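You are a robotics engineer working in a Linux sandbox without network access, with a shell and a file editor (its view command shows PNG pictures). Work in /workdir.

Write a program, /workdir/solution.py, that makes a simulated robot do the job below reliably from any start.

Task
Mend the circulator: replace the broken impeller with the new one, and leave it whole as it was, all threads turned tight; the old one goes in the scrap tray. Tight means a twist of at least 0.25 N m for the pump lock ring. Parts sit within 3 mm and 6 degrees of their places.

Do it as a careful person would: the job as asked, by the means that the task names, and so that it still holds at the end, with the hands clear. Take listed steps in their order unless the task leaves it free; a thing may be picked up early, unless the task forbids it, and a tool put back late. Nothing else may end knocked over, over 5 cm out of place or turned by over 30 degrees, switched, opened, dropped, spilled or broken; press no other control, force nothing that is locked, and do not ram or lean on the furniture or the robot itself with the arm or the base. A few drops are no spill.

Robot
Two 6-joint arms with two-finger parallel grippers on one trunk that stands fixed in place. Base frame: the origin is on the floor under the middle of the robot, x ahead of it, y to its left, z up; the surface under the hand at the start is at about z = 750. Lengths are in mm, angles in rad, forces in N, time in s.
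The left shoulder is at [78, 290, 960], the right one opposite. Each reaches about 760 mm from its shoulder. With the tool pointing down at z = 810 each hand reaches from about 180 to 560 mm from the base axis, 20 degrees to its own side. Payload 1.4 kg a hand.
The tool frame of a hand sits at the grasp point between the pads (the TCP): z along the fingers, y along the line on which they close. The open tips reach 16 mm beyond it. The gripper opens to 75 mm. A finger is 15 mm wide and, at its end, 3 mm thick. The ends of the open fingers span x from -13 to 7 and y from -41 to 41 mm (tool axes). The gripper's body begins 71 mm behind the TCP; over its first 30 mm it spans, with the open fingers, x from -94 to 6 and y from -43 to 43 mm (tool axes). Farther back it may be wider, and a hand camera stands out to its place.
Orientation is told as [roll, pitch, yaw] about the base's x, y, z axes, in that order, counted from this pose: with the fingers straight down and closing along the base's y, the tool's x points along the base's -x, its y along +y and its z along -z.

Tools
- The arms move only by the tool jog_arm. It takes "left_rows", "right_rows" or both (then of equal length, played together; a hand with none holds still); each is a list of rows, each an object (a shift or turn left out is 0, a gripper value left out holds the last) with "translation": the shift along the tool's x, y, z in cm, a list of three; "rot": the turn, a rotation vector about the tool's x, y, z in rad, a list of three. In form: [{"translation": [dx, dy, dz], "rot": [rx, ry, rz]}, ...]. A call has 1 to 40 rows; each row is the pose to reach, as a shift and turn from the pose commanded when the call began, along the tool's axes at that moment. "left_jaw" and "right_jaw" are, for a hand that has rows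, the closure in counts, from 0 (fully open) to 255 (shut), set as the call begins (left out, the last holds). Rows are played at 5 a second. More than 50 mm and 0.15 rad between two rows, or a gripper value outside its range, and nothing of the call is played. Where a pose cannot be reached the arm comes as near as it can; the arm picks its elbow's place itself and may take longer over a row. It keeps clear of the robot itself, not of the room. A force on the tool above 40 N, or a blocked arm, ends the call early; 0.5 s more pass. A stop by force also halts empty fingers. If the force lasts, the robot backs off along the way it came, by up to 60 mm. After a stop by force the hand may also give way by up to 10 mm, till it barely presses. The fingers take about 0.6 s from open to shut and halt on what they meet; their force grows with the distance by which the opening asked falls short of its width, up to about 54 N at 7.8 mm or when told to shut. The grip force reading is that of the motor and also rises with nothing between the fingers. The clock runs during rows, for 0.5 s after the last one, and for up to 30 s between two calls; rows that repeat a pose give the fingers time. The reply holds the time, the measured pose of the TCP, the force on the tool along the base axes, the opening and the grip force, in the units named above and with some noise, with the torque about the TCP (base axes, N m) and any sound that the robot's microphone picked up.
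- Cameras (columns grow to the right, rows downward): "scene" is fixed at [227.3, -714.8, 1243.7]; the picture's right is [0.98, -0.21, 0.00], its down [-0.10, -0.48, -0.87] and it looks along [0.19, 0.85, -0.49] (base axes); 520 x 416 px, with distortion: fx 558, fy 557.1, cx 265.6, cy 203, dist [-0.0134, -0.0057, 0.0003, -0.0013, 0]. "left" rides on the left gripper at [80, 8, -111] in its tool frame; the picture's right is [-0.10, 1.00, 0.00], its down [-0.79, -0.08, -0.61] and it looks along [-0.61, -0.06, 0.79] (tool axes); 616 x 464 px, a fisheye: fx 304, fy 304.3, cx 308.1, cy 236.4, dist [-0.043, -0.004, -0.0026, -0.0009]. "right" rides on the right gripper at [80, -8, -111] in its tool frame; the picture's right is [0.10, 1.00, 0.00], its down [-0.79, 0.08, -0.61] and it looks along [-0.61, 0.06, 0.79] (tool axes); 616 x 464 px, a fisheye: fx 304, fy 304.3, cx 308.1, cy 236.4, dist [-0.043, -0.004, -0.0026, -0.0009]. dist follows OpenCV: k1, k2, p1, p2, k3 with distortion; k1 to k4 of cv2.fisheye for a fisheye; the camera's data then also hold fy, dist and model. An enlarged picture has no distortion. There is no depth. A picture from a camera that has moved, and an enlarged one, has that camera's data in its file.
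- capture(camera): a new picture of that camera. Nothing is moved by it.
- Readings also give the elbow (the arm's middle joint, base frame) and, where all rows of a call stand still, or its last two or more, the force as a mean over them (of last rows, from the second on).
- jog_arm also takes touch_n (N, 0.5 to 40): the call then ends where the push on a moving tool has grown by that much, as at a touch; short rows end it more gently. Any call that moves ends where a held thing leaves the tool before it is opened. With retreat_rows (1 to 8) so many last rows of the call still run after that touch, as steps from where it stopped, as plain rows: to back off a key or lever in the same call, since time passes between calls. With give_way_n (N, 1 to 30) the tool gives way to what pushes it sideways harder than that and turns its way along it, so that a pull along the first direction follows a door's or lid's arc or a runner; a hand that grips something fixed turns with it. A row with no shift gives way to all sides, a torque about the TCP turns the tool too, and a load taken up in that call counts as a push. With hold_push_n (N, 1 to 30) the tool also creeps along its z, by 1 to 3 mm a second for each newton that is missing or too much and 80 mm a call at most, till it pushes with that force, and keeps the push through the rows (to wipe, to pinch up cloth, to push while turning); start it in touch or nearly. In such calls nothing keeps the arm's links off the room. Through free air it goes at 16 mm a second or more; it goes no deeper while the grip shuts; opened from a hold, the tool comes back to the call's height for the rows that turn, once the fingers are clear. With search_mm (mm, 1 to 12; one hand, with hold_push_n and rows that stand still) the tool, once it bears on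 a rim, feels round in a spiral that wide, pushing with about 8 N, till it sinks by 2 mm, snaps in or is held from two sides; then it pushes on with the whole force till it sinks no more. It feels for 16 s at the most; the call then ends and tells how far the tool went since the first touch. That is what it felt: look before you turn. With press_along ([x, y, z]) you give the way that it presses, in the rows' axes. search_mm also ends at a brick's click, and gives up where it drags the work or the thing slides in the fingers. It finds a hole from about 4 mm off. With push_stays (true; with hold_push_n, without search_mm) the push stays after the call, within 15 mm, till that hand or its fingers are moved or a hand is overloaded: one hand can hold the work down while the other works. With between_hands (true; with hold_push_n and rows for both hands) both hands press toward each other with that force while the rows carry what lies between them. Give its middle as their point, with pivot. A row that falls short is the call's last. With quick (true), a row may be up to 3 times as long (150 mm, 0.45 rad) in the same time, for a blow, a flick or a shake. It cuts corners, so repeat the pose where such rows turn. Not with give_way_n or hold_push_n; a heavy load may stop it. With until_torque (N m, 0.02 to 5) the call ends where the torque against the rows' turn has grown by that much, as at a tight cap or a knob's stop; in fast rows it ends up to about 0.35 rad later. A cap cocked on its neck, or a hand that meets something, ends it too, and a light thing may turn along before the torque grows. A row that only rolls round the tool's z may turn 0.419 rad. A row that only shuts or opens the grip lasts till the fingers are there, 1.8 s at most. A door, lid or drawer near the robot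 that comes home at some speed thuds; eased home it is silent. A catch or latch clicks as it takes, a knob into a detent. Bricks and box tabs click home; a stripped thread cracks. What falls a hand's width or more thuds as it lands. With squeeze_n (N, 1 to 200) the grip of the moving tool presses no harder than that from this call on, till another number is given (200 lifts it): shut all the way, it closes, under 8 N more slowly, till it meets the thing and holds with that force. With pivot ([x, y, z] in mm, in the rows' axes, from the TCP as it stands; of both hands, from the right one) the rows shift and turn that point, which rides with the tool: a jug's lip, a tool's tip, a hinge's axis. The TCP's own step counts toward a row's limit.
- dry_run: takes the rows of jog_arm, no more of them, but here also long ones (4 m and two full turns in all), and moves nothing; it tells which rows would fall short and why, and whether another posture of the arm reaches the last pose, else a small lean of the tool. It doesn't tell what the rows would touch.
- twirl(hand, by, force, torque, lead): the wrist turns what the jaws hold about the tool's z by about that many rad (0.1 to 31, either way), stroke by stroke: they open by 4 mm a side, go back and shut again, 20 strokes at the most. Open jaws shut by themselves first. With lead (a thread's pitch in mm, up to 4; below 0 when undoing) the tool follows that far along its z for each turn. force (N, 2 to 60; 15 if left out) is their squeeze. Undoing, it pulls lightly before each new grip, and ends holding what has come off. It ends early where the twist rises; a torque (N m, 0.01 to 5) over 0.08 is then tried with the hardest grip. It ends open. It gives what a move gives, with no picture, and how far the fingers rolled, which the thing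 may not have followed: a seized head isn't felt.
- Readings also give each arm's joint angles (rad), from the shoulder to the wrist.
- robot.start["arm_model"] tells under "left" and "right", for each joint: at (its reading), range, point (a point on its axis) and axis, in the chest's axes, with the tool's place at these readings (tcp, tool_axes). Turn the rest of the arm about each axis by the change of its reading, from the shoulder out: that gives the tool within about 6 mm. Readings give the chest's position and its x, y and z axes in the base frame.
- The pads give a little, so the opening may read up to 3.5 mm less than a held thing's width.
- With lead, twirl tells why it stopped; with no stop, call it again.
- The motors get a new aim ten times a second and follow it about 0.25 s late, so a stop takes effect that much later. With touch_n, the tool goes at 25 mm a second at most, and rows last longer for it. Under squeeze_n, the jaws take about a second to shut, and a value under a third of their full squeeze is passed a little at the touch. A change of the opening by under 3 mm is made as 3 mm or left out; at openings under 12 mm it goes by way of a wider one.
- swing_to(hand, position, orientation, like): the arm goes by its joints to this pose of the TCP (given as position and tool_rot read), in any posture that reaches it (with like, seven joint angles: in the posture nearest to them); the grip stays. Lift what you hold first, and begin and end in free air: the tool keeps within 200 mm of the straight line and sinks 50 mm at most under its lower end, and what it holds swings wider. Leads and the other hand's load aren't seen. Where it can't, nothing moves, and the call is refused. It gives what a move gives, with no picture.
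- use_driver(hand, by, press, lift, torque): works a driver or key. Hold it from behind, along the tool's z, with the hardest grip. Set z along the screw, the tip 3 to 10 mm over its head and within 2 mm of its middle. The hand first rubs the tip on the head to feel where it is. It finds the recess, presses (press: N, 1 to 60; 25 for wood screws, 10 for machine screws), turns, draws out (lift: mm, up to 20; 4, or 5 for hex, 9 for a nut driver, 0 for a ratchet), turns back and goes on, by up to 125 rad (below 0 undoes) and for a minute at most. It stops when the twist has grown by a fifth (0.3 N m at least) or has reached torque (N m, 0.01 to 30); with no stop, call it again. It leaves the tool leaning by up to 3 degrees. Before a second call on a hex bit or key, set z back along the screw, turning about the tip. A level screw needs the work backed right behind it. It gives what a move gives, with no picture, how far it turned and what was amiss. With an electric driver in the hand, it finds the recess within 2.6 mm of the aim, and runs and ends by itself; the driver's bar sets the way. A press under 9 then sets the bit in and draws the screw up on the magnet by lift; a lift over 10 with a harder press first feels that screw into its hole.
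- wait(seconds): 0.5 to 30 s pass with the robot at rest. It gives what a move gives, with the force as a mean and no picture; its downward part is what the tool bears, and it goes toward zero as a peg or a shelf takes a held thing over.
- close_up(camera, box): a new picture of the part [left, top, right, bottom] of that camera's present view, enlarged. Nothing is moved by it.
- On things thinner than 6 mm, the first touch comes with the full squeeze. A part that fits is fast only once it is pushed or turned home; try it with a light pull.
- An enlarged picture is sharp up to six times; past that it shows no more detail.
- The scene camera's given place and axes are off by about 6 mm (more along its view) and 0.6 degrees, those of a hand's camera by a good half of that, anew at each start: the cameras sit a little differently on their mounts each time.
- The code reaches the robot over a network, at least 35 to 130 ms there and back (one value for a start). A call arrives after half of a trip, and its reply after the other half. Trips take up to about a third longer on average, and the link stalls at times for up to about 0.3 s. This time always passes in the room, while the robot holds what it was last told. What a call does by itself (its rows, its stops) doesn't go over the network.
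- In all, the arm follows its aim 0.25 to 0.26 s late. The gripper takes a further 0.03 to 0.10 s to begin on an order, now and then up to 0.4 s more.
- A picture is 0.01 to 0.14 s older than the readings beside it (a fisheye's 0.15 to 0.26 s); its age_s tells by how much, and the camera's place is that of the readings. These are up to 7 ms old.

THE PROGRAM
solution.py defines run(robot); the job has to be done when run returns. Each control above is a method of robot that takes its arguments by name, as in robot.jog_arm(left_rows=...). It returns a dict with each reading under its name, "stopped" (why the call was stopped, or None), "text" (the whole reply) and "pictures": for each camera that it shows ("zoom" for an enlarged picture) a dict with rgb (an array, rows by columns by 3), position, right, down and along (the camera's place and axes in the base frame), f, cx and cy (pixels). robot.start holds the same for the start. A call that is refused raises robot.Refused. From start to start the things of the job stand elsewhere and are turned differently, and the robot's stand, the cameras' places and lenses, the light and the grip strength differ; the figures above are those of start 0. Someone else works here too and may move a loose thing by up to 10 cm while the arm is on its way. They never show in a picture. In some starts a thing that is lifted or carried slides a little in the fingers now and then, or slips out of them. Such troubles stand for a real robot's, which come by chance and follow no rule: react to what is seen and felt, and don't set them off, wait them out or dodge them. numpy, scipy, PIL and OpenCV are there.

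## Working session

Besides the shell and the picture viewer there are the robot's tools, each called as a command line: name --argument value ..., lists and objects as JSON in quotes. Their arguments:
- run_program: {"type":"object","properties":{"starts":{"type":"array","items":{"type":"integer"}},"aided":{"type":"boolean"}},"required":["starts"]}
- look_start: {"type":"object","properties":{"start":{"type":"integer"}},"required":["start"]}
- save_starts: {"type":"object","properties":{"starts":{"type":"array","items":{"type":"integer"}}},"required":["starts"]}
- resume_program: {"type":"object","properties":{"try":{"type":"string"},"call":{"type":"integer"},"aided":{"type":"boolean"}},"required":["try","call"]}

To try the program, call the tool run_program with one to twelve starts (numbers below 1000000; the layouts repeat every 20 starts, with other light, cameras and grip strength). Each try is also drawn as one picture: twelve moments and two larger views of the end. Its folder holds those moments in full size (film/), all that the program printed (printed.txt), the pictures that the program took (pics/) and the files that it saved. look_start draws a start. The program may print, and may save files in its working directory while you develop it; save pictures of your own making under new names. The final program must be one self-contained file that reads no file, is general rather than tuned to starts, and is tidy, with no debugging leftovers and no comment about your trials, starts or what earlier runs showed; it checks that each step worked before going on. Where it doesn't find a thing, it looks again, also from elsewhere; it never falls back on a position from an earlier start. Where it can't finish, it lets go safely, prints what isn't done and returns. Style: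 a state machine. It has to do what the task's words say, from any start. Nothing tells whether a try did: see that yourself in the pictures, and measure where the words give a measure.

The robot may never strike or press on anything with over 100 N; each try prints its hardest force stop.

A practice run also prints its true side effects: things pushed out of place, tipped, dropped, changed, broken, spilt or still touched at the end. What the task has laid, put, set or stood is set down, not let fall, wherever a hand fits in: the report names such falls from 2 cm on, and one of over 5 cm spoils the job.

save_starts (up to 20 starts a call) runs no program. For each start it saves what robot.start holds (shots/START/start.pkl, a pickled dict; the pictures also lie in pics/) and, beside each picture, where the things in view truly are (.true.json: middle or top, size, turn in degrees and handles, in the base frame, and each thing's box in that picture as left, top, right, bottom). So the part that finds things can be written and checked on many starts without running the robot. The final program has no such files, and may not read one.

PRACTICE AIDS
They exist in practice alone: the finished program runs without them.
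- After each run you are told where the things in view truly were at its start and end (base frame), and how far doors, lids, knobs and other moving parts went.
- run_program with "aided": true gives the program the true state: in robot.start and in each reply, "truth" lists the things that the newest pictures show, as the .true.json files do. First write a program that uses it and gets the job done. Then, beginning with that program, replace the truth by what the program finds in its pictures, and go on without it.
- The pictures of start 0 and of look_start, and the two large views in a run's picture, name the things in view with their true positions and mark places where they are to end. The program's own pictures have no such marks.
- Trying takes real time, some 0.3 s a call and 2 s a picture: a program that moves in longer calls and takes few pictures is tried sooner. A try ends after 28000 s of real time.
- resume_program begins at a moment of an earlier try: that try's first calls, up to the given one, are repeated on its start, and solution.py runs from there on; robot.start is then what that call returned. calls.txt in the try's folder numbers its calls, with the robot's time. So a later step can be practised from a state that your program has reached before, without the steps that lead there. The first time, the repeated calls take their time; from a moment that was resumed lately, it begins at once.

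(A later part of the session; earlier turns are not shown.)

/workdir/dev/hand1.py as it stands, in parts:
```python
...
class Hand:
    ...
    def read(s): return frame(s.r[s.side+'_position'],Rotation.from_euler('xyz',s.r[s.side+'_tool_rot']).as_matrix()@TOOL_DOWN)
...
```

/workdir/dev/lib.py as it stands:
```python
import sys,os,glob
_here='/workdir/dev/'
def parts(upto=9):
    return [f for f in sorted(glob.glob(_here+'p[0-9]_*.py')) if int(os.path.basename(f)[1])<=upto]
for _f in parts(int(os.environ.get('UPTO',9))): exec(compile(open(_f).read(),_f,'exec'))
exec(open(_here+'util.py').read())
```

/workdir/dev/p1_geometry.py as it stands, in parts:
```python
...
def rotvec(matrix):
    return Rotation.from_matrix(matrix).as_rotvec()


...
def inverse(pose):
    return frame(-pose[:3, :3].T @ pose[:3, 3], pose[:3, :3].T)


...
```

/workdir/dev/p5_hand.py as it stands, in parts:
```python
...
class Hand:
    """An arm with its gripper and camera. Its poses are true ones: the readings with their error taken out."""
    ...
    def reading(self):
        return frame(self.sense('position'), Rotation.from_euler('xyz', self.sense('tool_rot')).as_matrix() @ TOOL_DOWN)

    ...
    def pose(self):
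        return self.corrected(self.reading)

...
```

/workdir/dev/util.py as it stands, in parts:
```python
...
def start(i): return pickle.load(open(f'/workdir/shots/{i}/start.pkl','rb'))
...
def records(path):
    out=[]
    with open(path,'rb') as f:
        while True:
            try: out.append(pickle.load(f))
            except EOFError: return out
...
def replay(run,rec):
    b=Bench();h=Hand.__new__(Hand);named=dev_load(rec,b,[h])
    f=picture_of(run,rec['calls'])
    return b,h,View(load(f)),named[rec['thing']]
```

```bash
cd /workdir; sed -n '/== FIT lock/,/== SCREW/p' runs/018_start0/log.txt | grep -v "truth\|   fit " | cut -c1-250; echo; sed -n '/== TAKE cover call 2/,/== TAKE lock/p' runs/018_start15/log.txt | grep -v "   fit " | cut -c1-250
```

```text
== FIT lock ring call 375 t547
      #376 t549 r 8  at [455.5 -29.1 913.3] miss [0.4 0.2 5.3] [ 0.2 -0.2 -0.3] F [-4.7, -3.2, -1.6] T [-0.01, -0.04, -0.01] gap 58.4 lee 0.30
   look lock ring from pump [  2.09  -0.66 141.78] tilt [-0.48 -0.22] in tool [ 3.02 -0.25 21.04] error [ 5.1  -7.06 -0.13] [-0.56 -1.38  0.12]
      #379 t552 r 4  at [455.6 -29.6 878.4] miss [ 0.1 -0.3  2.2] [ 0.2 -0.4  0. ] F [-0.3, 0.4, 0.1] T [0.01, 0.0, -0.04] gap 58.4 lee 0.37
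      #380 t553 r 2  at [455.3 -29.1 871. ] miss [-0.2  0.2 -1.3] [-0.2  0.2  0.1] F [-0.8, -0.7, 0.8] T [0.0, -0.01, -0.01] gap 58.4 lee 0.36
   look lock ring from pump [ 1.17 -1.23 99.52] tilt [0.32 0.64] in tool [ 3.65 -0.14 21.36] error [ 6.76 -6.59 -0.09] [-0.77 -1.19  0.05]
      #383 t555 r 2  at [455.1 -29.8 863.8] miss [-0.4 -0.6 -3.3] [-0.4  0.5 -0. ] F [0.9, 0.0, -0.3] T [-0.03, 0.01, 0.0] gap 58.4 lee 0.38
      #384 t556 r 2  at [455.6 -28.9 862.5] miss [ 0.1  0.3 -0.6] [ 0.3 -0.1  0. ] F [0.5, 0.2, 0.9] T [-0.03, 0.0, 0.0] gap 58.4 lee 0.40
   look lock ring from pump [-0.35 -0.36 91.1 ] tilt [-0.45 -0.08] in tool [ 3.58  0.11 21.1 ] error [ 5.36 -6.32 -0.33] [-0.82 -1.41  0.11]
      #387 t558 r 2  at [455.2 -29.1 863.4] miss [-0.4  0.1  3.3] [ 0.  -0.3 -0. ] F [0.1, -0.1, -0.1] T [0.02, 0.02, -0.01] gap 58.4 lee 0.39
      #388 t559 r 2  at [455.4 -29.4 860.4] miss [-0.2 -0.2  1.3] [ 0.1  0.2 -0.1] F [-0.2, -0.1, 0.4] T [-0.01, -0.04, 0.03] gap 58.4 lee 0.39
      #389 t560 r 2  at [456.1 -28.8 858.9] miss [0.5 0.4 0.7] [0.2 0.  0. ] F [-0.6, 0.6, 0.2] T [-0.03, -0.01, 0.0] gap 58.4 lee 0.39
      #390 t561 r 2  at [456.4 -29.  856.2] miss [ 0.8  0.2 -0.9] [-0.2  0.  -0. ] F [-0.5, -0.5, -0.2] T [0.01, 0.01, 0.01] gap 58.4 lee 0.39
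      #391 t562 r 2  at [456.  -28.3 855.7] miss [ 0.4  0.9 -0.4] [-0.1 -0.1  0.1] F [0.1, 0.3, 1.2] T [0.01, -0.02, 0.0] gap 58.4 lee 0.39
      #392 t563 r 7 {'touch_n': 4} at [455.2 -29.5 855.6] miss [-0.8 -1.2 16.4] [-0.1  0.2 -0.1] F [-0.1, -0.2, 0.1] T [0.01, 0.0, -0.05] gap 58.4 lee 0.40 stopped in row 3 (right hand): the force on the tool changed by as much as was asked; the comm
   look lock ring from pump [ 0.6  -1.16 84.36] tilt [0.3  0.22] in tool [ 3.76 -0.26 21.35] error [ 6.77 -5.97 -0.01] [-0.86 -1.14  0.15]
      #395 t582 r 2 {'hold_push_n': 12, 'search_mm': 3} at [457.  -29.6 854. ] miss [ 1.2 -0.3 -1.9] [ 4.8 -3.9 -0.7] F [-1.4, -1.2, 8.5] T [0.06, 0.19, 0.04] gap 58.4 lee 0.49 the right tool went since the first touch: [0.2, -1.1, 0.6]
   look lock ring from pump [ 3.32  0.07 84.79] tilt [-2.75 -0.76] in tool [ 4.19 -0.38 20.85] error [ 5.14 -6.76  1.29] [-0.49 -1.62 -0.01]
   TROUBLE the lock ring does not go home
== RECOVER lock ring call 397 t582
      #398 t585 r 7  at [445.  -40.2 876.4] miss [-11.9 -10.9 -31.6] [-4.2  4.   0.8] F [0.4, 0.1, 0.3] T [0.04, 0.02, 0.02] gap 58.4 lee 0.43
== CHOOSE lock ring call 398 t585
== FIT lock ring call 398 t585
      #399 t586 r 4  at [452.1 -30.7 903.4] miss [-3.2 -0.8 -4.6] [-1.   0.3  0.3] F [-3.3, -1.7, -1.7] T [-0.02, -0.01, 0.04] gap 58.4 lee 0.38
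   look lock ring from pump [ -3.21  -2.97 130.73] tilt [0.38 1.25] in tool [ 3.3  -1.41 19.92] error [ 4.85 -6.68 -1.44] [-0.88 -1.2   0.09]
      #402 t588 r 3  at [459.  -28.7 881.6] miss [3.7 1.3 5.8] [ 0.5 -0.8 -0.3] F [1.7, 1.5, -0.3] T [-0.01, 0.07, 0.0] gap 58.4 lee 0.42
      #403 t589 r 2  at [456.  -30.8 872.7] miss [ 0.7 -0.8  1. ] [0.1 0.  0.1] F [0.0, 0.7, 1.2] T [-0.03, 0.01, -0.01] gap 58.4 lee 0.43
   look lock ring from pump [  2.12  -0.83 103.31] tilt [-0.32  0.  ] in tool [ 4.76  0.15 20.9 ] error [ 5.38 -5.66  0.25] [-0.83 -1.45  0.09]
      #406 t591 r 2  at [455.1 -30.  866.4] miss [-0.3 -0.1 -0.3] [0.1 0.1 0.1] F [0.5, 0.3, 0.4] T [0.01, -0.01, 0.0] gap 58.4 lee 0.45
      #407 t592 r 2  at [455.7 -29.2 863. ] miss [0.3 0.7 0.3] [ 0.1 -0.   0.2] F [0.1, 0.0, -0.3] T [-0.05, 0.02, 0.02] gap 58.4 lee 0.45
   look lock ring from pump [ 1.08 -0.83 92.  ] tilt [-0.08 -0.03] in tool [ 4.44 -0.34 20.95] error [ 5.61 -6.22  0.4 ] [-0.84 -1.4   0.08]
      #410 t594 r 2  at [455.5 -29.8 860.5] miss [0.1 0.  0.9] [-0.2 -0.1 -0.3] F [0.2, -0.4, 0.4] T [0.0, -0.02, 0.04] gap 58.4 lee 0.45
      #411 t595 r 2  at [455.1 -30.9 857.7] miss [-0.3 -1.1 -0.9] [-0.2  0.3 -0.4] F [0.4, 0.2, -0.4] T [0.0, 0.0, -0.02] gap 58.4 lee 0.45
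      #412 t596 r 2  at [455.  -29.7 856.2] miss [-0.4  0.1 -1.4] [0.1 0.2 0. ] F [1.1, 0.1, -0.4] T [0.0, -0.01, 0.0] gap 58.4 lee 0.46
   look lock ring from pump [ 0.1  -0.98 84.76] tilt [0.12 0.02] in tool [ 4.55 -0.06 20.87] error [ 6.03 -6.32  0.05] [-0.87 -1.33  0.08]
      #415 t598 r 7 {'touch_n': 4} at [454.9 -30.1 855.7] miss [-0.3 -0.2 17.1] [0. 0. 0.] F [-0.6, -0.3, 0.3] T [-0.02, -0.03, -0.02] gap 58.4 lee 0.46 stopped in row 4 (right hand): the force on the tool changed by as much as was asked; the command
   look lock ring from pump [-0.36 -1.04 84.72] tilt [0.15 0.01] in tool [ 4.54 -0.09 20.9 ] error [ 5.71 -6.17  0.14] [-0.88 -1.37  0.1 ]
      #418 t617 r 2 {'hold_push_n': 12, 'search_mm': 3} at [454.2 -26.8 848. ] miss [-0.5  3.2 -7.8] [-0.6  0.4 -1.2] F [-6.4, -3.7, 8.7] T [0.02, -0.5, 0.0] gap 58.4 lee 0.46 the right tool went since the first touch: [-1.6, -0.4, -5.1]
   look lock ring from pump [-0.37  0.02 78.62] tilt [-0.16 -0.48] in tool [ 4.72 -0.06 20.2 ] error [ 6.03 -7.71  1.27] [-0.87 -1.47 -0.08]
      #421 t622 r 16 {'until_torque': 0.3} at [455.7 -25.5 849.4] miss [ 1.6 -2.3  7. ] [ 0.1 -0.5  1. ] F [-3.3, -3.0, 8.5] T [0.45, -0.36, 0.0] gap 58.4 lee 0.34
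      #422 t624 r 3 {'squeeze_n': 200, 'right_jaw': 0} at [456.  -27.  850.7] miss [ 0.3 -1.5  1.3] [ 0.  -0.  -0.1] F [-0.8, -0.3, 0.3] T [-0.01, -0.02, 0.04] gap 75.0 lee 0.34
      #423 t626 r 7  at [461.  -17.8 874.7] miss [  5.    9.2 -33.3] [ 0.2 -0.2  0. ] F [0.5, -0.1, 0.1] T [0.02, 0.01, 0.01] gap 75.0 lee 0.26
   TROUBLE the right hand falls short
== RECOVER lock ring call 423 t626
      #424 t628 r 5  at [460.4 -17.5 911. ] miss [-0.6  0.3  3. ] [ 0.3 -0.4  0.1] F [-0.5, -0.3, 0.0] T [-0.01, 0.01, 0.0] gap 75.0 lee 0.18
== CHOOSE lock ring call 424 t628
== UNSCREW lock ring call 424 t628
   plan right 0.3 0.0
      #425 t630 r 8  at [454.4 -27.2 906.9] miss [-0.5  0.2 -1.1] [-0.1  0.  -0. ] F [0.6, 0.8, 0.3] T [-0.02, 0.02, -0.01] gap 75.0 lee 0.31
   look lock ring from pump [-0.26 -0.17 77.11] tilt [-0.12 -0.13] in tool [16.9  -1.76 76.04] error [ 4.2  -5.19 -0.71] [-0.68 -0.77  0.33]
      #427 t633 r 8  at [453.5 -23.8 912.1] miss [ 0.7 -0.6  4.1] [0.5 0.  0.2] F [0.2, 0.8, -1.4] T [-0.02, -0.03, 0.01] gap 75.0 lee 0.17
      #428 t634 r 3  at [453.1 -23.  887.5] miss [0.3 0.2 1.6] [ 0.1  0.  -0.2] F [0.3, 0.0, 0.3] T [0.0, 0.03, 0.0] gap 75.0 lee 0.25
      #429 t636 r 2  at [451.9 -23.9 880.7] miss [-0.9 -0.7 -1.2] [-0.1  0.3 -0.1] F [0.4, -0.8, 1.0] T [-0.01, 0.01, -0.02] gap 75.0 lee 0.27
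   look lock ring from pump [-0.46  0.3  77.23] tilt [-0.23  0.19] in tool [12.1   1.12 52.16] error [ 4.84 -4.67 -0.73] [-0.75 -0.67  0.07]
      #431 t637 r 2  at [453.  -22.6 868.1] miss [0.4 0.1 0.1] [-0.2 -0.2 -0. ] F [0.1, -0.2, 0.4] T [-0.02, 0.04, 0.0] gap 75.0 lee 0.29
      #432 t638 r 2  at [452.4 -23.6 862.4] miss [-0.2 -0.9 -1.6] [-0.1 -0.1 -0. ] F [0.6, -0.2, -0.4] T [-0.02, -0.01, 0.01] gap 75.0 lee 0.31
   look lock ring from pump [-0.29  0.09 77.29] tilt [-0.07  0.13] in tool [ 8.02  0.8  34.2 ] error [ 6.45 -5.87 -0.76] [-0.61 -0.46  0.08]
      #434 t640 r 2  at [453.4 -22.4 858.6] miss [0.5 0.5 2.6] [ 0.1 -0.3 -0. ] F [0.2, -0.8, -0.2] T [0.03, 0.01, 0.06] gap 75.0 lee 0.32
      #435 t641 r 2  at [453.6 -22.3 852.1] miss [0.7 0.6 0.6] [ 0.3 -0.2 -0.1] F [0.1, 0.3, 0.7] T [-0.02, 0.03, 0.01] gap 75.0 lee 0.32
      #436 t642 r 2  at [452.  -23.3 847.1] miss [-0.9 -0.4 -1.4] [-0.1  0.3  0.1] F [-0.9, 0.0, -0.6] T [0.02, 0.02, 0.0] gap 75.0 lee 0.33
      #437 t643 r 3 {'squeeze_n': 200, 'right_jaw': 255} at [452.8 -23.4 846.6] miss [ 0.8 -0.1 -0.5] [-0.2  0.1  0. ] F [-0.9, -0.1, 0.3] T [-0.04, 0.06, 0.0] gap 58.5 lee 0.32
      #438 t647 r 16  at [452.8 -28.7 847.3] miss [-2.7  0.8 -0.2] [ 0.3  0.4 -0.3] F [-0.7, -0.6, 0.2] T [0.01, -0.01, -0.01] gap 58.5 lee 0.42
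      #439 t648 r 3 {'squeeze_n': 200, 'right_jaw': 0} at [453.6 -28.2 846.3] miss [ 0.8  0.5 -1. ] [-0.1 -0.1  0.2] F [-0.8, -0.4, 0.0] T [0.01, -0.01, -0.01] gap 75.0 lee 0.42
      #440 t653 r 20  at [451.2 -23.1 872.1] miss [ 0.2 -0.8  0.8] [-0.2 -0.1  0.3] F [-0.7, -0.7, 0.2] T [0.02, 0.02, 0.03] gap 75.0 lee 0.30
      #441 t654 r 2  at [451.6 -22.8 864.6] miss [ 0.6 -0.5 -0.7] [-0.2 -0.2  0.2] F [0.2, 0.7, -0.1] T [0.02, 0.02, -0.02] gap 75.0 lee 0.31
      #442 t655 r 2  at [450.7 -22.8 860.9] miss [-0.3 -0.5 -0.4] [-0.1 -0.1 -0.2] F [-0.6, -1.1, 0.3] T [0.02, 0.03, 0.03] gap 75.0 lee 0.32
   look lock ring from pump [ 0.1  -0.41 78.12] tilt [-0.26  0.1 ] in tool [ 4.05  1.18 33.1 ] error [ 7.31 -6.62 -0.71] [-0.45 -0.28  0.08]
      #444 t657 r 2  at [452.7 -22.9 858.9] miss [-0.5  0.5  2.1] [ 0.2  0.2 -0.3] F [-0.7, -0.5, -0.7] T [-0.03, 0.01, 0.0] gap 75.0 lee 0.32
      #445 t658 r 2  at [453.9 -22.5 852.9] miss [0.7 0.9 0.5] [ 0.3 -0.2  0.1] F [0.5, 0.2, 0.2] T [0.01, 0.03, -0.03] gap 75.0 lee 0.33
      #446 t659 r 2  at [453.7 -23.3 849.5] miss [0.5 0.1 0.1] [ 0.2 -0.1 -0.1] F [-1.3, 0.4, 0.5] T [0.0, 0.02, 0.03] gap 75.0 lee 0.33
      #447 t660 r 3 {'squeeze_n': 200, 'right_jaw': 255} at [453.4 -23.8 849.6] miss [-0.3 -0.5  0.1] [-0.3  0.1  0.2] F [-0.1, -1.0, 0.5] T [0.03, -0.03, -0.01] gap 58.5 lee 0.33
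      #448 t664 r 16  at [453.4 -29.  849.5] miss [-2.3 -0.2 -0.8] [-0.3  0.3 -0.3] F [-2.5, 0.2, 1.5] T [0.01, -0.01, -0.01] gap 58.5 lee 0.41
      #449 t666 r 10 {'touch_n': 12} at [454.1 -29.3 865.7] miss [ 0.7 -0.3 -7.8] [-0.4  0.4  0. ] F [-1.2, -0.9, 0.3] T [0.02, -0.03, 0.01] gap 58.5 lee 0.38
      #450 t668 r 5  at [454.  -30.1 908.7] miss [-0.1 -0.8  0.7] [ 0.1 -0.   0.1] F [0.4, 0.1, -1.6] T [0.01, 0.01, 0.03] gap 58.5 lee 0.31
== CHOOSE lock ring call 450 t668
== FIT lock ring call 450 t668
      #451 t669 r 3  at [455.8 -28.7 909.3] miss [0.7 0.7 1.3] [ 0.3 -0.1  0. ] F [1.4, 1.0, 0.1] T [0.05, 0.0, 0.0] gap 58.5 lee 0.31
   look lock ring from pump [  2.41   0.53 137.99] tilt [-1.25 -0.35] in tool [ 2.52 -0.22 21.96] error [ 5.42 -6.41 -0.4 ] [-0.61 -1.28  0.19]
      #454 t672 r 4  at [454.7 -29.5 882.2] miss [-0.5  0.9  5.9] [ 0.2 -0.6  0.2] F [0.2, 0.7, 0.5] T [-0.01, -0.04, 0.0] gap 58.5 lee 0.36
      #455 t672 r 2  at [455.4 -30.9 870.8] miss [ 0.2 -0.5 -1.5] [-0.2  0.   0.2] F [-0.7, -0.3, -0.4] T [-0.04, 0.0, -0.01] gap 58.5 lee 0.36
   look lock ring from pump [ 0.65 -1.06 99.82] tilt [-0.05  0.39] in tool [ 2.23 -0.37 21.68] error [ 5.46 -5.58  0.03] [-0.74 -1.24  0.28]
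      #458 t674 r 2  at [455.8 -30.5 865.7] miss [ 0.5 -0.2 -1.4] [ 0.  -0.1 -0.1] F [0.0, -0.3, -0.3] T [0.0, 0.02, -0.01] gap 58.5 lee 0.38
      #459 t675 r 2  at [455.4 -30.2 864.7] miss [0.1 0.1 1.5] [ 0.   0.3 -0.1] F [-1.5, 0.1, -0.5] T [-0.03, 0.01, -0.01] gap 58.5 lee 0.37
   look lock ring from pump [ 1.17 -1.46 93.38] tilt [0.37 0.08] in tool [ 2.55 -0.39 21.48] error [ 6.69 -5.73  0.01] [-0.81 -1.07  0.26]
      #462 t677 r 2  at [454.5 -31.4 857.2] miss [-0.8 -1.1 -2.9] [-0.4  0.3 -0.1] F [0.1, 0.2, -0.5] T [-0.01, 0.0, 0.02] gap 58.5 lee 0.39
      #463 t678 r 2  at [455.9 -29.9 857. ] miss [ 0.6  0.4 -2.1] [ 0.2 -0.  -0. ] F [0.6, 0.7, -1.0] T [0.0, -0.01, 0.03] gap 58.5 lee 0.39
      #464 t679 r 2  at [455.8 -30.2 857.6] miss [ 0.5  0.1 -0.5] [ 0.3 -0.  -0. ] F [0.9, 0.0, 0.0] T [0.02, -0.01, -0.02] gap 58.5 lee 0.40
   look lock ring from pump [ 1.64 -1.39 85.84] tilt [-0.11 -0.07] in tool [ 2.25 -0.44 21.67] error [ 7.12 -6.29 -0.37] [-0.88 -1.07  0.14]
      #467 t681 r 2  at [455.9 -30.3 858.1] miss [ 0.6 -0.1  1. ] [-0.1 -0.2 -0.1] F [0.4, 1.0, -0.2] T [0.0, -0.01, 0.02] gap 58.5 lee 0.40
      #468 t682 r 2  at [454.9 -30.8 858.6] miss [-0.4 -0.6  2.5] [-0.3 -0.1  0.2] F [-0.3, -0.2, -0.3] T [0.0, -0.02, -0.01] gap 58.5 lee 0.39
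      #469 t684 r 8 {'touch_n': 4} at [454.9 -29.5 849.7] miss [-0.   1.3 10.5] [ 0.7  0.1 -0. ] F [-0.4, 0.0, -0.4] T [-0.07, 0.08, 0.02] gap 58.5 lee 0.41 stopped in row 6 (right hand): the force on the tool changed by as much as was asked; the com
      #470 t685 r 5 {'touch_n': 4} at [455.1 -29.8 849.7] miss [ 0.2 -0.3 10.5] [ 0.  -0.  -0.1] F [0.0, 0.4, -1.3] T [-0.04, 0.05, -0.02] gap 58.5 lee 0.41 stopped in row 3 (right hand): the force on the tool changed by as much as was asked; the com
   look lock ring from pump [-0.14  0.   78.44] tilt [-0.05 -0.39] in tool [ 2.49 -0.22 21.64] error [ 6.21 -6.03 -0.24] [-0.85 -1.23  0.14]
      #473 t690 r 16 {'until_torque': 0.3} at [454.1 -23.8 849.3] miss [ 1.  -1.2  6.3] [ 0.1 -0.5  0.5] F [-2.1, -1.5, 2.1] T [0.12, -0.11, -0.01] gap 58.6 lee 0.33
      #474 t691 r 3 {'squeeze_n': 200, 'right_jaw': 0} at [453.8 -23.3 845.9] miss [-0.3  0.5 -3.4] [-0.2  0.2 -0.5] F [-0.4, -0.7, -0.2] T [0.02, 0.01, 0.05] gap 74.6 lee 0.33
      #475 t693 r 7  at [453.  -24.5 900.7] miss [-0.8 -1.2 -7.3] [-0.5  0.7 -0.2] F [-2.5, -2.6, -1.3] T [0.03, 0.0, -0.02] gap 74.6 lee 0.18
   look lock ring from pump [-0.3   0.21 77.05] tilt [-0.32  0.19] in tool [14.87  3.2  70.75] error [ 4.83 -4.23 -1.8 ] [-0.79 -0.58  0.09]
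== CHOOSE lock ring call 476 t693
== SCREW_DOWN None call 476 t693

== TAKE cover call 210 t325
   plan left 0.2 0.0
      #211 t327 l 3 {'squeeze_n': 200, 'left_jaw': 85} at [338.2 -15.2 889.1] miss [ 0.6 -0.7  1.4] [-0.2 -0.1 -0.1] F [0.6, -0.3, 0.0] T [0.03, 0.02, 0.01] gap 49.9 lee 0.53
      #212 t331 l 14  at [351.  271.5 893.4] miss [-1.2 -0.1  1.4] [ 0.2 -0.3  0.4] F [1.4, -0.7, 0.0] T [-0.01, -0.02, -0.01] gap 49.9 lee 0.81
   look cover from pump [ 17.4  286.34  -2.16] tilt [-3.11 -2.26] in tool [ 32.02  -6.39 141.95] error [14.46  1.32 -4.64] [ 4.73  0.61 -5.07]
      truth [('motor', [330.0, -17.0, 792.0], -90.0, 0), ('new', [331.0, -17.0, 828.0], -35.0, 0), ('cover', [334.0, 253.0, 767.0], -74.0, 0), ('ring', [320.0, 130.0, 758.0], -50.0, 0), ('tray', [369.0, -198.0, 764.0], -92.0, 0), ('broken', [372.0, -
      #214 t332 l 3  at [351.  270.8 893. ] miss [-0.7  0.5  1. ] [ 0.1  0.1 -0.1] F [-0.6, -0.7, -0.5] T [0.03, 0.01, 0.02] gap 49.9 lee 0.80
      #215 t334 l 7  at [354.2 269.6 818.8] miss [ 2.5 -0.7  1.6] [-0.  -0.2 -0.1] F [-0.8, 0.9, -0.2] T [0.02, 0.02, -0.02] gap 49.9 lee 0.97
      #216 t335 l 2  at [351.6 270.5 813.5] miss [-0.1  0.2  0.2] [ 0.1 -0.1 -0. ] F [0.1, -0.2, 0.2] T [-0.03, -0.01, 0.04] gap 49.9 lee 0.98
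   look cover from pump [ 15.3  283.33  -3.76] tilt [-5.6  -2.19] in tool [14.39 -4.74 65.57] error [14.46  1.32 -4.64] [ 4.73  0.61 -5.07]
      truth [('motor', [330.0, -17.0, 792.0], -90.0, 0), ('new', [331.0, -17.0, 828.0], -35.0, 0), ('cover', [334.0, 253.0, 767.0], -74.0, 0), ('ring', [320.0, 130.0, 758.0], -50.0, 0), ('tray', [369.0, -198.0, 764.0], -92.0, 0), ('broken', [372.0, -
      #218 t337 l 3  at [348.3 267.9 797.4] miss [0.1 0.6 0. ] [-0.5 -0.1  0.3] F [0.4, 0.4, 0.4] T [-0.06, 0.02, -0.01] gap 49.9 lee 1.03
      #219 t338 l 2  at [348.3 266.5 793.7] miss [ 0.1 -0.8  0.3] [-0.  -0.1 -0.1] F [0.0, -0.1, -0.3] T [0.02, -0.01, 0.0] gap 49.9 lee 1.03
   look cover from pump [ 14.53 280.68  -3.91] tilt [-4.4  -2.51] in tool [ 9.11 -2.41 46.92] error [14.46  1.32 -4.64] [ 4.73  0.61 -5.07]
      truth [('motor', [330.0, -17.0, 792.0], -90.0, 0), ('new', [331.0, -17.0, 828.0], -35.0, 0), ('cover', [334.0, 253.0, 767.0], -74.0, 0), ('ring', [320.0, 130.0, 758.0], -50.0, 0), ('tray', [369.0, -198.0, 764.0], -92.0, 0), ('broken', [372.0, -
      #222 t340 l 2  at [346.1 265.4 784.4] miss [-2.   0.9 -1. ] [ 0.   0.3 -0.2] F [-0.9, 0.2, 1.2] T [0.0, -0.01, -0.02] gap 49.9 lee 1.02
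      #223 t341 l 2  at [347.7 264.1 781. ] miss [-0.4 -0.4  0.1] [ 0.   0.4 -0.2] F [0.2, 0.7, 0.6] T [-0.01, 0.0, -0.05] gap 49.9 lee 1.02
      #224 t342 l 2  at [349.8 263.7 778.5] miss [ 1.7 -0.8  0.7] [-0.2 -0.6  0.1] F [-0.5, -0.1, -0.4] T [0.06, -0.01, -0.01] gap 49.9 lee 1.03
      #225 t343 l 2  at [347.7 265.  776.1] miss [-0.4  0.5 -1.2] [0.1 0.2 0.1] F [-1.0, -0.4, 0.4] T [-0.05, 0.01, 0.01] gap 49.9 lee 1.03
      #226 t345 l 3 {'squeeze_n': 35, 'left_jaw': 255} at [347.6 265.1 776.2] miss [-0.1  0.1  0.1] [-0.1 -0.   0.1] F [0.3, -0.5, 0.5] T [0.0, 0.02, -0.03] gap 25.5 lee 1.03
      #227 t348 l 11  at [345.8 265.3 889. ] miss [-1.8  0.1 -3. ] [0.  0.4 0. ] F [-0.2, 0.4, -0.3] T [-0.01, 0.01, -0.01] gap 25.5 lee 0.83
== CHOOSE cover call 227 t348
== FIT cover call 227 t348
      #228 t351 l 14  at [338.4 -14.7 893. ] miss [2.4 0.  1. ] [ 0.2 -0.5 -0.3] F [-0.9, 1.8, -1.2] T [0.0, -0.01, -0.02] gap 25.5 lee 0.52
   look cover from pump [  5.57   0.78 113.48] tilt [-2.15  0.35] in tool [ 0.9  -0.24 29.87] error [15.01  2.18 -4.71] [ 4.75  0.54 -4.87]
      truth [('motor', [330.0, -17.0, 792.0], -90.0, 0), ('new', [331.0, -17.0, 828.0], -35.0, 0), ('cover', [331.0, -17.0, 883.0], -75.0, 1), ('ring', [320.0, 130.0, 758.0], -50.0, 0), ('tray', [369.0, -198.0, 764.0], -92.0, 0), ('broken', [372.0, -
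      #231 t353 l 2  at [335.3 -15.  883.5] miss [ 0.7 -0.   1.1] [ 0.1 -0.2 -0. ] F [0.1, 1.5, -0.5] T [-0.01, -0.02, -0.02] gap 25.5 lee 0.52
      #232 t354 l 2  at [334.7 -15.  879.1] miss [0.1 0.1 0.7] [-0.  -0.2  0.1] F [0.2, 0.0, 0.1] T [0.03, -0.02, -0.02] gap 25.5 lee 0.53
   look cover from pump [-0.11 -0.17 99.32] tilt [-0.16 -0.24] in tool [ 1.48 -0.14 30.5 ] error [15.39  1.84 -4.18] [ 4.82  0.58 -4.95]
      truth [('motor', [330.0, -17.0, 792.0], -90.0, 0), ('new', [331.0, -17.0, 828.0], -35.0, 0), ('cover', [326.0, -18.0, 869.0], -75.0, 3), ('ring', [320.0, 130.0, 758.0], -50.0, 0), ('tray', [369.0, -198.0, 764.0], -92.0, 0), ('broken', [372.0, -
      #235 t356 l 2  at [333.9 -14.8 872.5] miss [-0.7  0.2 -0.8] [-0.  -0.1  0.1] F [0.4, 0.2, 0.2] T [0.02, 0.04, 0.0] gap 25.5 lee 0.54
      #236 t357 l 2  at [334.3 -15.5 870. ] miss [-0.4 -0.5  0.8] [-0.2 -0.2  0.1] F [0.2, 0.7, 1.3] T [0.01, 0.01, 0.0] gap 25.5 lee 0.55
   look cover from pump [-0.49 -0.53 89.7 ] tilt [-0.19  0.12] in tool [ 0.94  0.08 30.55] error [15.08  1.76 -4.25] [ 4.85  0.55 -4.97]
      truth [('motor', [330.0, -17.0, 792.0], -90.0, 0), ('new', [331.0, -17.0, 828.0], -35.0, 0), ('cover', [326.0, -19.0, 860.0], -75.0, 3), ('ring', [320.0, 130.0, 758.0], -50.0, 0), ('tray', [369.0, -198.0, 764.0], -92.0, 0), ('broken', [372.0, -
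      #239 t359 l 2  at [334.9 -14.5 869.8] miss [0.3 0.5 3.5] [-0.3 -0.   0.2] F [-1.3, 0.9, 1.7] T [0.03, -0.03, -0.01] gap 25.5 lee 0.55
      #240 t360 l 2  at [334.3 -15.5 869.5] miss [-0.3 -0.5  4.3] [ 0.1  0.2 -0.3] F [0.2, 0.3, 3.0] T [0.04, -0.01, 0.04] gap 25.5 lee 0.54
      #241 t361 l 2  at [334.8 -15.2 869.2] miss [ 0.1 -0.2  4.9] [-0.1  0.1 -0.2] F [-0.3, 0.1, 6.8] T [0.09, -0.04, 0.01] gap 25.5 lee 0.54
   look cover from pump [-0.49 -1.05 90.  ] tilt [0.11 0.13] in tool [ 0.94  0.08 30.55] error [14.53  0.99 -3.13] [ 4.85  0.54 -5.06]
      truth [('motor', [330.0, -17.0, 792.0], -90.0, 0), ('new', [331.0, -17.0, 828.0], -35.0, 0), ('cover', [326.0, -19.0, 859.0], -75.0, 3), ('ring', [320.0, 130.0, 758.0], -50.0, 0), ('tray', [369.0, -198.0, 764.0], -92.0, 0), ('broken', [372.0, -
      #244 t363 l 2  at [335.2 -15.6 857.2] miss [ 0.5 -0.6 -6. ] [ 0.1 -0.4 -0. ] F [-0.1, -0.4, 4.1] T [0.01, 0.08, 0.02] gap 25.5 lee 0.56
      #245 t364 l 2  at [335.6 -14.7 857.3] miss [ 1.   0.3 -5. ] [-0.1 -0.2  0.1] F [-0.9, 0.7, -0.4] T [0.0, -0.05, 0.01] gap 25.5 lee 0.56
      #246 t365 l 6 {'touch_n': 4} at [335.5 -14.9 857.3] miss [-0.2 -0.2 13. ] [ 0.2  0.1 -0. ] F [-0.1, 0.5, -1.6] T [-0.03, 0.02, 0.02] gap 25.5 lee 0.56 stopped in row 2 (left hand): the force on the tool changed by as much as was asked; the comm
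   look cover from pump [ 1.29  0.33 75.87] tilt [ 0.   -0.01] in tool [ 0.94  0.08 30.55] error [15.31  1.33 -4.33] [ 4.81  0.64 -5.01]
      truth [('motor', [330.0, -17.0, 792.0], -90.0, 0), ('new', [330.0, -17.0, 828.0], -33.0, 0), ('cover', [327.0, -18.0, 846.0], -74.0, 4), ('ring', [320.0, 130.0, 758.0], -50.0, 0), ('tray', [369.0, -198.0, 764.0], -92.0, 0), ('broken', [372.0, -
      #249 t384 l 2 {'hold_push_n': 12, 'search_mm': 3} at [339.  -16.4 850.8] miss [ 3.1 -1.7 -5.4] [ 0.2 -0.8 -0.3] F [-1.5, 0.9, 8.8] T [0.0, -0.15, 0.01] gap 25.5 lee 0.56 the left tool went since the first touch: [3.5, -0.4, -4.3]
   look cover from pump [-0.44 -1.43 74.68] tilt [ 1.02 -0.35] in tool [ 5.89 -0.26 26.81] error [15.48  0.96 -2.97] [ 4.97  0.6  -5.02]
      truth [('motor', [330.0, -17.0, 792.0], -90.0, 0), ('new', [330.0, -17.0, 828.0], -33.0, 0), ('cover', [331.0, -18.0, 842.0], -74.0, 1), ('ring', [320.0, 130.0, 758.0], -50.0, 0), ('tray', [369.0, -198.0, 764.0], -92.0, 0), ('broken', [372.0, -
      #252 t386 l 3 {'squeeze_n': 200, 'left_jaw': 85} at [338.2  -9.8 850.9] miss [-1.2  6.5 -1.2] [1.2 0.2 0.2] F [-1.2, 3.7, 9.2] T [-0.15, 0.05, 0.0] gap 49.1 lee 0.56
      #253 t388 l 7  at [338.5 -13.3 883.3] miss [  0.3  -3.5 -24.7] [0.2 0.9 0.1] F [-0.1, 0.0, -0.5] T [-0.03, -0.01, -0.03] gap 49.7 lee 0.50
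   look cover from pump [ 0.02 -0.6  74.03] tilt [-0.37  0.1 ] in tool [ 9.12 -4.64 56.52] error [15.22  1.77 -4.84] [ 4.89  0.52 -4.94]
      truth [('motor', [330.0, -17.0, 792.0], -90.0, 0), ('new', [330.0, -17.0, 828.0], -33.0, 0), ('cover', [331.0, -18.0, 841.0], -73.0, 0), ('ring', [320.0, 130.0, 758.0], -50.0, 0), ('tray', [369.0, -198.0, 764.0], -92.0, 0), ('broken', [372.0, -
== CHOOSE cover call 254 t388
== TAKE lock ring call 254 t388
```

```bash
cd /workdir; cat > /tmp/t13.py <<'EOF'
exec(open('/workdir/dev/lib.py').read())
run='/workdir/runs/018_start0';seen=set()
for rec in records(run+'/looks.pkl'):
    if rec['calls'] in seen or not 330<rec['calls']<480: continue
    seen.add(rec['calls'])
    b,h,v,th=replay(run,rec)
    r=v.pose@inverse(h.given_mount)
    print(rec['calls'],th.name,(r-h.reading)[:3,3],np.degrees(rotvec(r[:3,:3]@h.reading[:3,:3].T)),'tcp error',(h.pose-h.reading)[:3,3], (h.pose@h.grasp-b.pump.pose)[:3,3] if h.held else '')
EOF
python3 /tmp/t13.py; grep -h "search_mm\|stopped" runs/018_start0/log.txt | cut -c130-500 | sort | uniq | head -20
```

```text
331 cover [-0.37 -0.1  -0.43] [-0.05  0.02  0.05] tcp error [ 6.88 -5.47 -2.34] 
338 pump [-0.48  0.19  0.01] [-0.01 -0.02  0.04] tcp error [ 6.85 -5.54 -2.36] [ -0.23  -0.21 114.77]
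339 cover [-0.48  0.19  0.01] [-0.01 -0.02  0.04] tcp error [ 8.14 -3.82 -3.08] [  0.97   1.57 114.04]
342 pump [-0.35 -0.14 -0.19] [ 0.04 -0.01  0.05] tcp error [ 8.19 -3.71 -3.03] [-0.14 -0.08 97.99]
343 cover [-0.35 -0.14 -0.2 ] [ 0.04 -0.01  0.05] tcp error [ 8.79 -2.87 -3.01] [ 0.47  0.83 98.01]
346 pump [-0.27  0.13 -0.18] [-0.03  0.01  0.03] tcp error [ 8.78 -2.91 -3.03] [-0.21 -0.71 88.58]
347 cover [-0.27  0.13 -0.18] [-0.02  0.01  0.02] tcp error [ 9.28 -2.86 -3.19] [ 0.22 -0.6  88.41]
351 pump [-0.09  0.5  -0.49] [ 0.06 -0.02  0.08] tcp error [ 9.26 -2.91 -3.24] [ 0.28  0.04 86.13]
352 cover [-0.55 -0.19 -0.2 ] [ 0.03 -0.06  0.01] tcp error [ 9.11 -3.6  -3.09] [ 0.08 -0.65 86.26]
355 pump [-0.37 -0.18 -0.33] [-0.02  0.06  0.03] tcp error [ 9.1  -3.63 -3.1 ] [-0.04  0.18 74.76]
356 cover [-0.37 -0.18 -0.32] [-0.02  0.06  0.04] tcp error [ 9.21 -3.35 -3.04] [-0.03  0.51 74.79]
359 pump [-0.44  0.22 -0.1 ] [-0.    0.05  0.03] tcp error [ 9.22 -3.33 -3.02] 
363 lock ring [ 0.21 -0.47 -0.35] [-0.09 -0.1  -0.02] tcp error [ 7.88 -8.4   0.33] 
367 lock ring [ 0.39 -0.7  -0.5 ] [-0.02 -0.09  0.09] tcp error [ 7.88 -8.4   0.35] 
370 lock ring [ 0.56 -0.83 -0.18] [-0.03 -0.05  0.04] tcp error [ 7.87 -8.4   0.36] 
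377 pump [ 0.57 -0.55  0.15] [-0.   -0.1   0.06] tcp error [ 7.88 -8.4   0.37] [  0.52   0.28 142.53]
378 lock ring [ 0.61 -0.64  0.29] [ 0.01 -0.12  0.06] tcp error [ 9.21 -8.73 -0.16] [  2.01  -0.04 142.01]
381 pump [ 0.42 -0.92 -0.32] [-0.08 -0.09  0.08] tcp error [ 9.21 -8.73 -0.19] [-0.3   0.1  99.71]
382 lock ring [ 0.42 -0.92 -0.32] [-0.08 -0.09  0.08] tcp error [10.32 -8.9  -0.18] [ 0.74 -0.14 99.71]
385 pump [ 0.17 -0.79 -0.09] [-0.07 -0.09  0.05] tcp error [10.32 -8.89 -0.18] [ 0.11  0.44 91.39]
386 lock ring [ 0.17 -0.79 -0.1 ] [-0.07 -0.09  0.05] tcp error [ 9.58 -8.79 -0.42] [-0.55  0.53 91.15]
393 pump [ 0.53 -0.95 -0.43] [-0.08 -0.06  0.01] tcp error [ 9.59 -8.79 -0.43] [-0.39 -0.35 84.45]
394 lock ring [ 0.53 -0.95 -0.43] [-0.08 -0.06  0.01] tcp error [10.16 -8.56 -0.13] [ 0.08 -0.14 84.75]
396 pump [ 0.66 -0.76 -0.24] [-0.06 -0.04  0.09] tcp error [10.09 -8.51 -0.11] [ 2.77  1.21 83.36]
397 lock ring [ 0.75 -0.76 -0.24] [-0.06 -0.04  0.1 ] tcp error [ 9.94 -8.23  1.46] [ 2.81  1.62 84.97]
400 pump [ 1.34 -0.32  0.73] [ 0.01 -0.29  0.06] tcp error [ 9.97 -8.24  1.24] [ -3.37  -1.2  132.71]
401 lock ring [ 1.76 -0.69  1.  ] [ 0.04 -0.33  0.02] tcp error [ 8.41 -9.32 -1.64] [ -5.09  -2.43 129.8 ]
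404 pump [ 0.07 -1.13 -0.51] [-0.09 -0.09  0.  ] tcp error [ 8.4  -9.31 -1.66] [  0.66  -0.79 102.  ]
405 lock ring [ 0.07 -1.13 -0.51] [-0.09 -0.09  0.  ] tcp error [ 9.67 -8.12  0.08] [  2.02   0.43 103.74]
408 pump [ 0.64 -0.88 -0.48] [-0.05 -0.12 -0.03] tcp error [ 9.67 -8.12  0.06] [ 0.33  0.75 92.3 ]
409 lock ring [ 0.64 -0.89 -0.48] [-0.05 -0.12 -0.03] tcp error [ 9.76 -8.72  0.2 ] [ 0.42  0.15 92.43]
413 pump [ 0.35 -0.81 -0.52] [-0.08 -0.11  0.03] tcp error [ 9.76 -8.72  0.19] [-0.45  0.18 85.56]
414 lock ring [ 0.35 -0.81 -0.52] [-0.08 -0.11  0.03] tcp error [ 9.96 -8.91 -0.18] [-0.28 -0.02 85.19]
416 pump [ 0.44 -0.82 -0.57] [-0.09 -0.04  0.04] tcp error [ 9.96 -8.91 -0.18] [-0.58 -0.34 85.17]
417 lock ring [ 0.44 -0.82 -0.57] [-0.09 -0.04  0.04] tcp error [ 9.76 -8.78 -0.09] [-0.77 -0.21 85.25]
419 pump [ 0.32 -0.84 -0.39] [-0.04 -0.06  0.13] tcp error [ 9.77 -8.79 -0.09] [-1.37  2.79 77.44]
420 lock ring [ 0.33 -0.75 -0.3 ] [-0.05 -0.07  0.13] tcp error [ 10.44 -10.3    1.06] [-0.65  1.28 78.59]
426 pump [-0.58 -0.16 -0.22] [-0.12 -0.04 -0.04] tcp error [ 10.45 -10.32   1.38] 
430 pump [-0.13  0.68  0.12] [-0.08 -0.    0.02] tcp error [ 6.53 -7.22 -0.62] 
433 pump [-0.58  0.97  0.06] [-0.11  0.01  0.02] tcp error [ 6.86 -6.9  -0.61] 
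443 pump [-0.45  0.8   0.14] [-0.05 -0.02  0.  ] tcp error [ 7.85 -7.69 -0.68] 
452 pump [ 0.32 -1.05 -0.42] [-0.1  -0.05  0.06] tcp error [ 8.15 -7.98 -0.76] [  0.71   0.74 138.6 ]
453 lock ring [ 0.4  -1.06 -0.43] [-0.11 -0.04  0.07] tcp error [ 9.22 -8.24 -0.42] [  2.13   0.43 138.96]
456 pump [ 0.58 -0.8  -0.22] [-0.02 -0.1  -0.01] tcp error [ 9.23 -8.25 -0.48] [ 0.14 -0.51 99.48]
457 lock ring [ 0.59 -0.8  -0.22] [-0.02 -0.1  -0.01] tcp error [ 9.16 -7.82 -0.06] [ 0.05 -0.12 99.89]
460 pump [ 0.53 -1.13 -0.17] [ 0.   -0.1   0.09] tcp error [ 9.15 -7.82 -0.09] [-0.04  0.08 93.53]
461 lock ring [ 0.53 -1.13 -0.16] [ 0.01 -0.1   0.1 ] tcp error [ 9.88 -8.16 -0.12] [ 0.63 -0.29 93.5 ]
465 pump [ 0.67 -0.73 -0.27] [-0.12 -0.14  0.06] tcp error [ 9.88 -8.16 -0.1 ] [ 0.49  0.21 86.49]
466 lock ring [ 0.68 -0.72 -0.27] [-0.12 -0.15  0.06] tcp error [10.32 -8.93 -0.49] [ 0.94 -0.58 86.09]
471 pump [ 0.42 -0.99 -0.29] [-0.09 -0.08  0.08] tcp error [10.32 -8.93 -0.5 ] [-0.2   0.58 78.61]
472 lock ring [ 0.42 -0.99 -0.29] [-0.09 -0.08  0.08] tcp error [ 9.87 -8.58 -0.37] [-0.59  0.94 78.75]
476 pump [-0.96  1.78  0.25] [-0.01 -0.06  0.17] tcp error [ 9.91 -8.58 -0.09] 
478 pump [-1.03 -0.73  0.29] [-0.08 -0.04  0.01] tcp error [ 6.55 -6.6  -1.72] 
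 -0.03] gap 12.8 lee 0.17 stopped in row 3 (left hand): the force on the tool changed by as much as was asked; the commanded pose now lies on the row's line, as far along as the tool got
 0.01, -0.01] gap 12.9 lee 0.74 stopped in row 11 (right hand): the force on the tool changed by as much as was asked; the commanded pose now lies on the row's line, as far along as the tool got
 0.02] gap 58.2 lee 0.64 stopped in row 9 (right hand): the force on the tool changed by as much as was asked; the commanded pose now lies on the row's line, as far along as the tool got
 0.03, 0.01] gap 12.9 lee 0.74 stopped in row 3 (right hand): the force on the tool changed by as much as was asked; the commanded pose now lies on the row's line, as far along as the tool got
 3.0, 8.0] T [-0.09, -0.05, -0.01] gap 12.8 lee 0.18 the left tool went since the first touch: [0.2, -0.2, -0.7]
, -0.05] gap 58.4 lee 0.40 stopped in row 3 (right hand): the force on the tool changed by as much as was asked; the commanded pose now lies on the row's line, as far along as the tool got
, 0.0] gap 26.0 lee 0.56 stopped in row 11 (right hand): the force on the tool changed by as much as was asked; the commanded pose now lies on the row's line, as far along as the tool got
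-0.8, 1.2] T [-0.02, 0.06, -0.01] gap 12.9 lee 0.19 the left tool went since the first touch: [-1.0, 0.4, -15.3] stopped in row 2 (left hand): it sank and bears again, or is held from two sides; the commanded pose is now the measured one
-1.2, 0.6] T [0.0, 0.03, 0.0] gap 12.9 lee 0.21 the left tool went since the first touch: [-0.9, 0.2, -15.3] stopped in row 2 (left hand): it sank and bears again, or is held from two sides; the commanded pose is now the measured one
.04, -0.02] gap 12.9 lee 0.23 stopped in row 4 (left hand): the force on the tool changed by as much as was asked; the commanded pose now lies on the row's line, as far along as the tool got
.2, 8.5] T [0.06, 0.19, 0.04] gap 58.4 lee 0.49 the right tool went since the first touch: [0.2, -1.1, 0.6]
.7, 8.7] T [0.02, -0.5, 0.0] gap 58.4 lee 0.46 the right tool went since the first touch: [-1.6, -0.4, -5.1]
0.02] gap 58.4 lee 0.46 stopped in row 4 (right hand): the force on the tool changed by as much as was asked; the commanded pose now lies on the row's line, as far along as the tool got
0.7, 0.1] T [0.02, 0.02, 0.01] gap 12.9 lee 0.17 the left tool went since the first touch: [-1.4, -0.1, -15.9] stopped in row 2 (left hand): it sank and bears again, or is held from two sides; the commanded pose is now the measured one
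03, 0.0] gap 26.0 lee 0.56 stopped in row 3 (right hand): the force on the tool changed by as much as was asked; the commanded pose now lies on the row's line, as far along as the tool got
05, 0.02, -0.03] gap 58.2 lee 0.44 stopped in row 18 (right hand): the torque grew by the amount asked; the commanded pose is now the measured one
08, 0.02] gap 58.5 lee 0.41 stopped in row 6 (right hand): the force on the tool changed by as much as was asked; the commanded pose now lies on the row's line, as far along as the tool got
1, -0.01] gap 12.9 lee 0.21 stopped in row 2 (left hand): the force on the tool changed by as much as was asked; the commanded pose now lies on the row's line, as far along as the tool got
1, -0.04] gap 12.9 lee 0.23 stopped in row 3 (left hand): the force on the tool changed by as much as was asked; the commanded pose now lies on the row's line, as far along as the tool got
1, 0.0] gap 25.7 lee 0.41 stopped in row 9 (left hand): the force on the tool changed by as much as was asked; the commanded pose now lies on the row's line, as far along as the tool got
```

```bash
cd /workdir; python3 - <<'EOF'
exec(open('/workdir/dev/lib.py').read())
for i in range(20):
    s=start(i);o=[]
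    for side in ('left','right'):
        import types
        h=Hand(types.SimpleNamespace(start=s),side);o+=list(h.given_mount[:3,3])+list(np.degrees(rotvec(h.given_mount[:3,:3])))
    print(i,np.array(o))
print([k for k in s]); print({k:v for k,v in s['pictures']['left'].items() if k!='rgb'})
EOF
grep -il "capture\|close_up" runs/00*/printed.txt; head -c 1500 runs/002_start0/printed.txt
```

```text
0 [  80.38    7.32 -109.95  -28.47  -31.42   91.73   79.65   -7.57 -110.05  -30.6   -27.73   81.15]
1 [  79.76    8.27 -109.85  -28.52  -31.31   91.73   80.86   -7.29 -110.12  -30.6   -27.78   81.11]
2 [  80.42    7.52 -109.76  -28.36  -31.44   91.81   79.92   -7.39 -110.44  -30.44  -27.76   81.19]
3 [  81.37    7.6  -110.13  -28.55  -31.34   91.75   79.9    -8.35 -110.24  -30.66  -27.67   81.08]
4 [  79.95    7.82 -109.5   -28.38  -31.44   91.74   80.5    -7.36 -110.13  -30.47  -27.69   81.11]
5 [  80.59    8.45 -109.94  -28.34  -31.41   91.73   80.88   -8.26 -110.29  -30.43  -27.7    81.08]
6 [  79.74    7.63 -109.43  -28.32  -31.44   91.91   80.94   -7.53 -109.23  -30.54  -27.68   81.2 ]
7 [  80.59    8.22 -109.75  -28.33  -31.42   91.74   80.6    -8.36 -110.14  -30.47  -27.68   81.12]
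8 [  80.13    7.46 -109.98  -28.38  -31.37   91.76   80.36   -7.35 -110.4   -30.51  -27.74   81.08]
9 [  79.49    8.36 -110.12  -28.33  -31.45   91.76   80.98   -7.52 -109.93  -30.5   -27.75   81.13]
10 [  81.13    8.31 -109.94  -28.49  -31.41   91.79   80.16   -8.12 -110.5   -30.48  -27.81   81.14]
11 [  79.92    8.02 -110.11  -28.49  -31.4    91.69   80.92   -7.8  -110.23  -30.53  -27.73   81.04]
12 [  80.65    8.19 -109.9   -28.41  -31.36   91.72   80.49   -8.54 -110.24  -30.52  -27.77   81.02]
13 [  80.48    8.53 -109.82  -28.57  -31.5    91.78   80.93   -7.88 -110.2   -30.69  -27.84   81.21]
14 [  79.4     7.42 -109.87  -28.44  -31.33   91.76   80.79   -7.56 -110.03  -30.62  -27.69   81.21]
15 [  80.01    7.46 -109.96  -28.5   -31.3    91.73   80.02   -7.39 -110.44  -30.53  -27.67   81.16]
16 [  80.15    7.35 -109.86  -28.38  -31.37   91.69   80.3    -7.05 -110.09  -30.51  -27.7    81.08]
17 [  80.11    7.43 -109.67  -28.34  -31.41   91.75   80.12   -7.99 -110.45  -30.48  -27.71   81.02]
18 [  80.86    7.82 -109.81  -28.4   -31.39   91.86   80.21   -8.16 -110.4   -30.55  -27.83   81.13]
19 [  80.38    7.6  -110.4   -28.4   -31.23   91.79   79.96   -7.54 -110.08  -30.55  -27.61   81.17]
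['stopped', 'text', 't', 'left_position', 'left_tool_rot', 'left_wrist_force', 'left_torque', 'left_finger_gap', 'left_gripper_force', 'left_joint angles', 'left_elbow', 'right_position', 'right_tool_rot', 'right_wrist_force', 'right_torque', 'right_finger_gap', 'right_gripper_force', 'right_joint angles', 'right_elbow', 'chest position', 'chest axes', 'pictures', 'arm_model']
{'position': array([ 172.9,  106.4, 1129.9]), 'right': array([0.1 , 0.99, 0.01]), 'down': array([ 0.79, -0.08,  0.61]), 'along': array([ 0.61, -0.06, -0.79]), 'f': 304.0, 'cx': 308.1, 'cy': 236.4, 'fy': 304.3, 'dist': array([-0.04, -0.  , -0.  , -0.  ]), 'model': 'fisheye', 'age_s': 0.197}
{'stopped': None, 'text': 't: 0.0\nleft_position: [300.9, 145.7, 983.3]\nleft_tool_rot: [0.002, -0.002, 0.0]\nleft_wrist_force: [-0.8, -0.4, 0.9]\nleft_torque: [0.0, -0.01, -0.02]\nleft_finger_gap: 75.0\nleft_gripper_force: 0.0\nleft_joint angles: [0.497, 0.197, 0.0, 1.595, 1.349, 1.574, 0.497]\nleft_elbow: [123.1, 266.0, 1219.1]\nright_position: [304.1, -135.6, 983.3]\nright_tool_rot: [0.001, 0.002, 0.004]\nright_wrist_force: [-0.1, 0.1, 0.8]\nright_torque: [-0.01, -0.02, 0.01]\nright_finger_gap: 75.0\nright_gripper_force: 0.1\nright_joint angles: [0.517, 0.229, 0.0, 1.557, 1.356, 1.567, 0.515]\nright_elbow: [130.0, -259.9, 1217.0]\nchest position: [0.0, -0.0, 960.1]\nchest axes: [[1.0, 0.0004, 0.0], [-0.0004, 1.0, 0.0], [0.0, 0.0, 1.0]]', 't': 0.0, 'left_position': [300.9, 145.7, 983.3], 'left_tool_rot': [0.002, -0.002, 0.0], 'left_wrist_force': [-0.8, -0.4, 0.9], 'left_torque': [0.0, -0.01, -0.02], 'left_finger_gap': 75.0, 'left_gripper_force': 0.0, 'left_joint angles': [0.497, 0.197, 0.0, 1.595, 1.349, 1.574, 0.497], 'left_elbow': [123.1, 266.0, 1219.1], 'right_position': [304.1, -135.6, 983.3], 'right_tool_rot':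 [0.001, 0.002, 0.004], 'right_wrist_force': [-0.1, 0.1, 0.8], 'right_torque': [-0.01, -0.02, 0.01], 'right_finger_gap': 75.0, 'right_gripper_force': 0.1, 'right_joint angles': [0.517, 0.229, 0.0, 1.557, 1.356, 1.567, 0.515], 'right_elbow': [130.0, -259.9, 1217.0], 'chest position': [0.0, -0.0, 960.1], 'chest axes': [[1.0, 0.0004, 0.0], [-0.0004, 1.0, 0.0], [0.0, 
```

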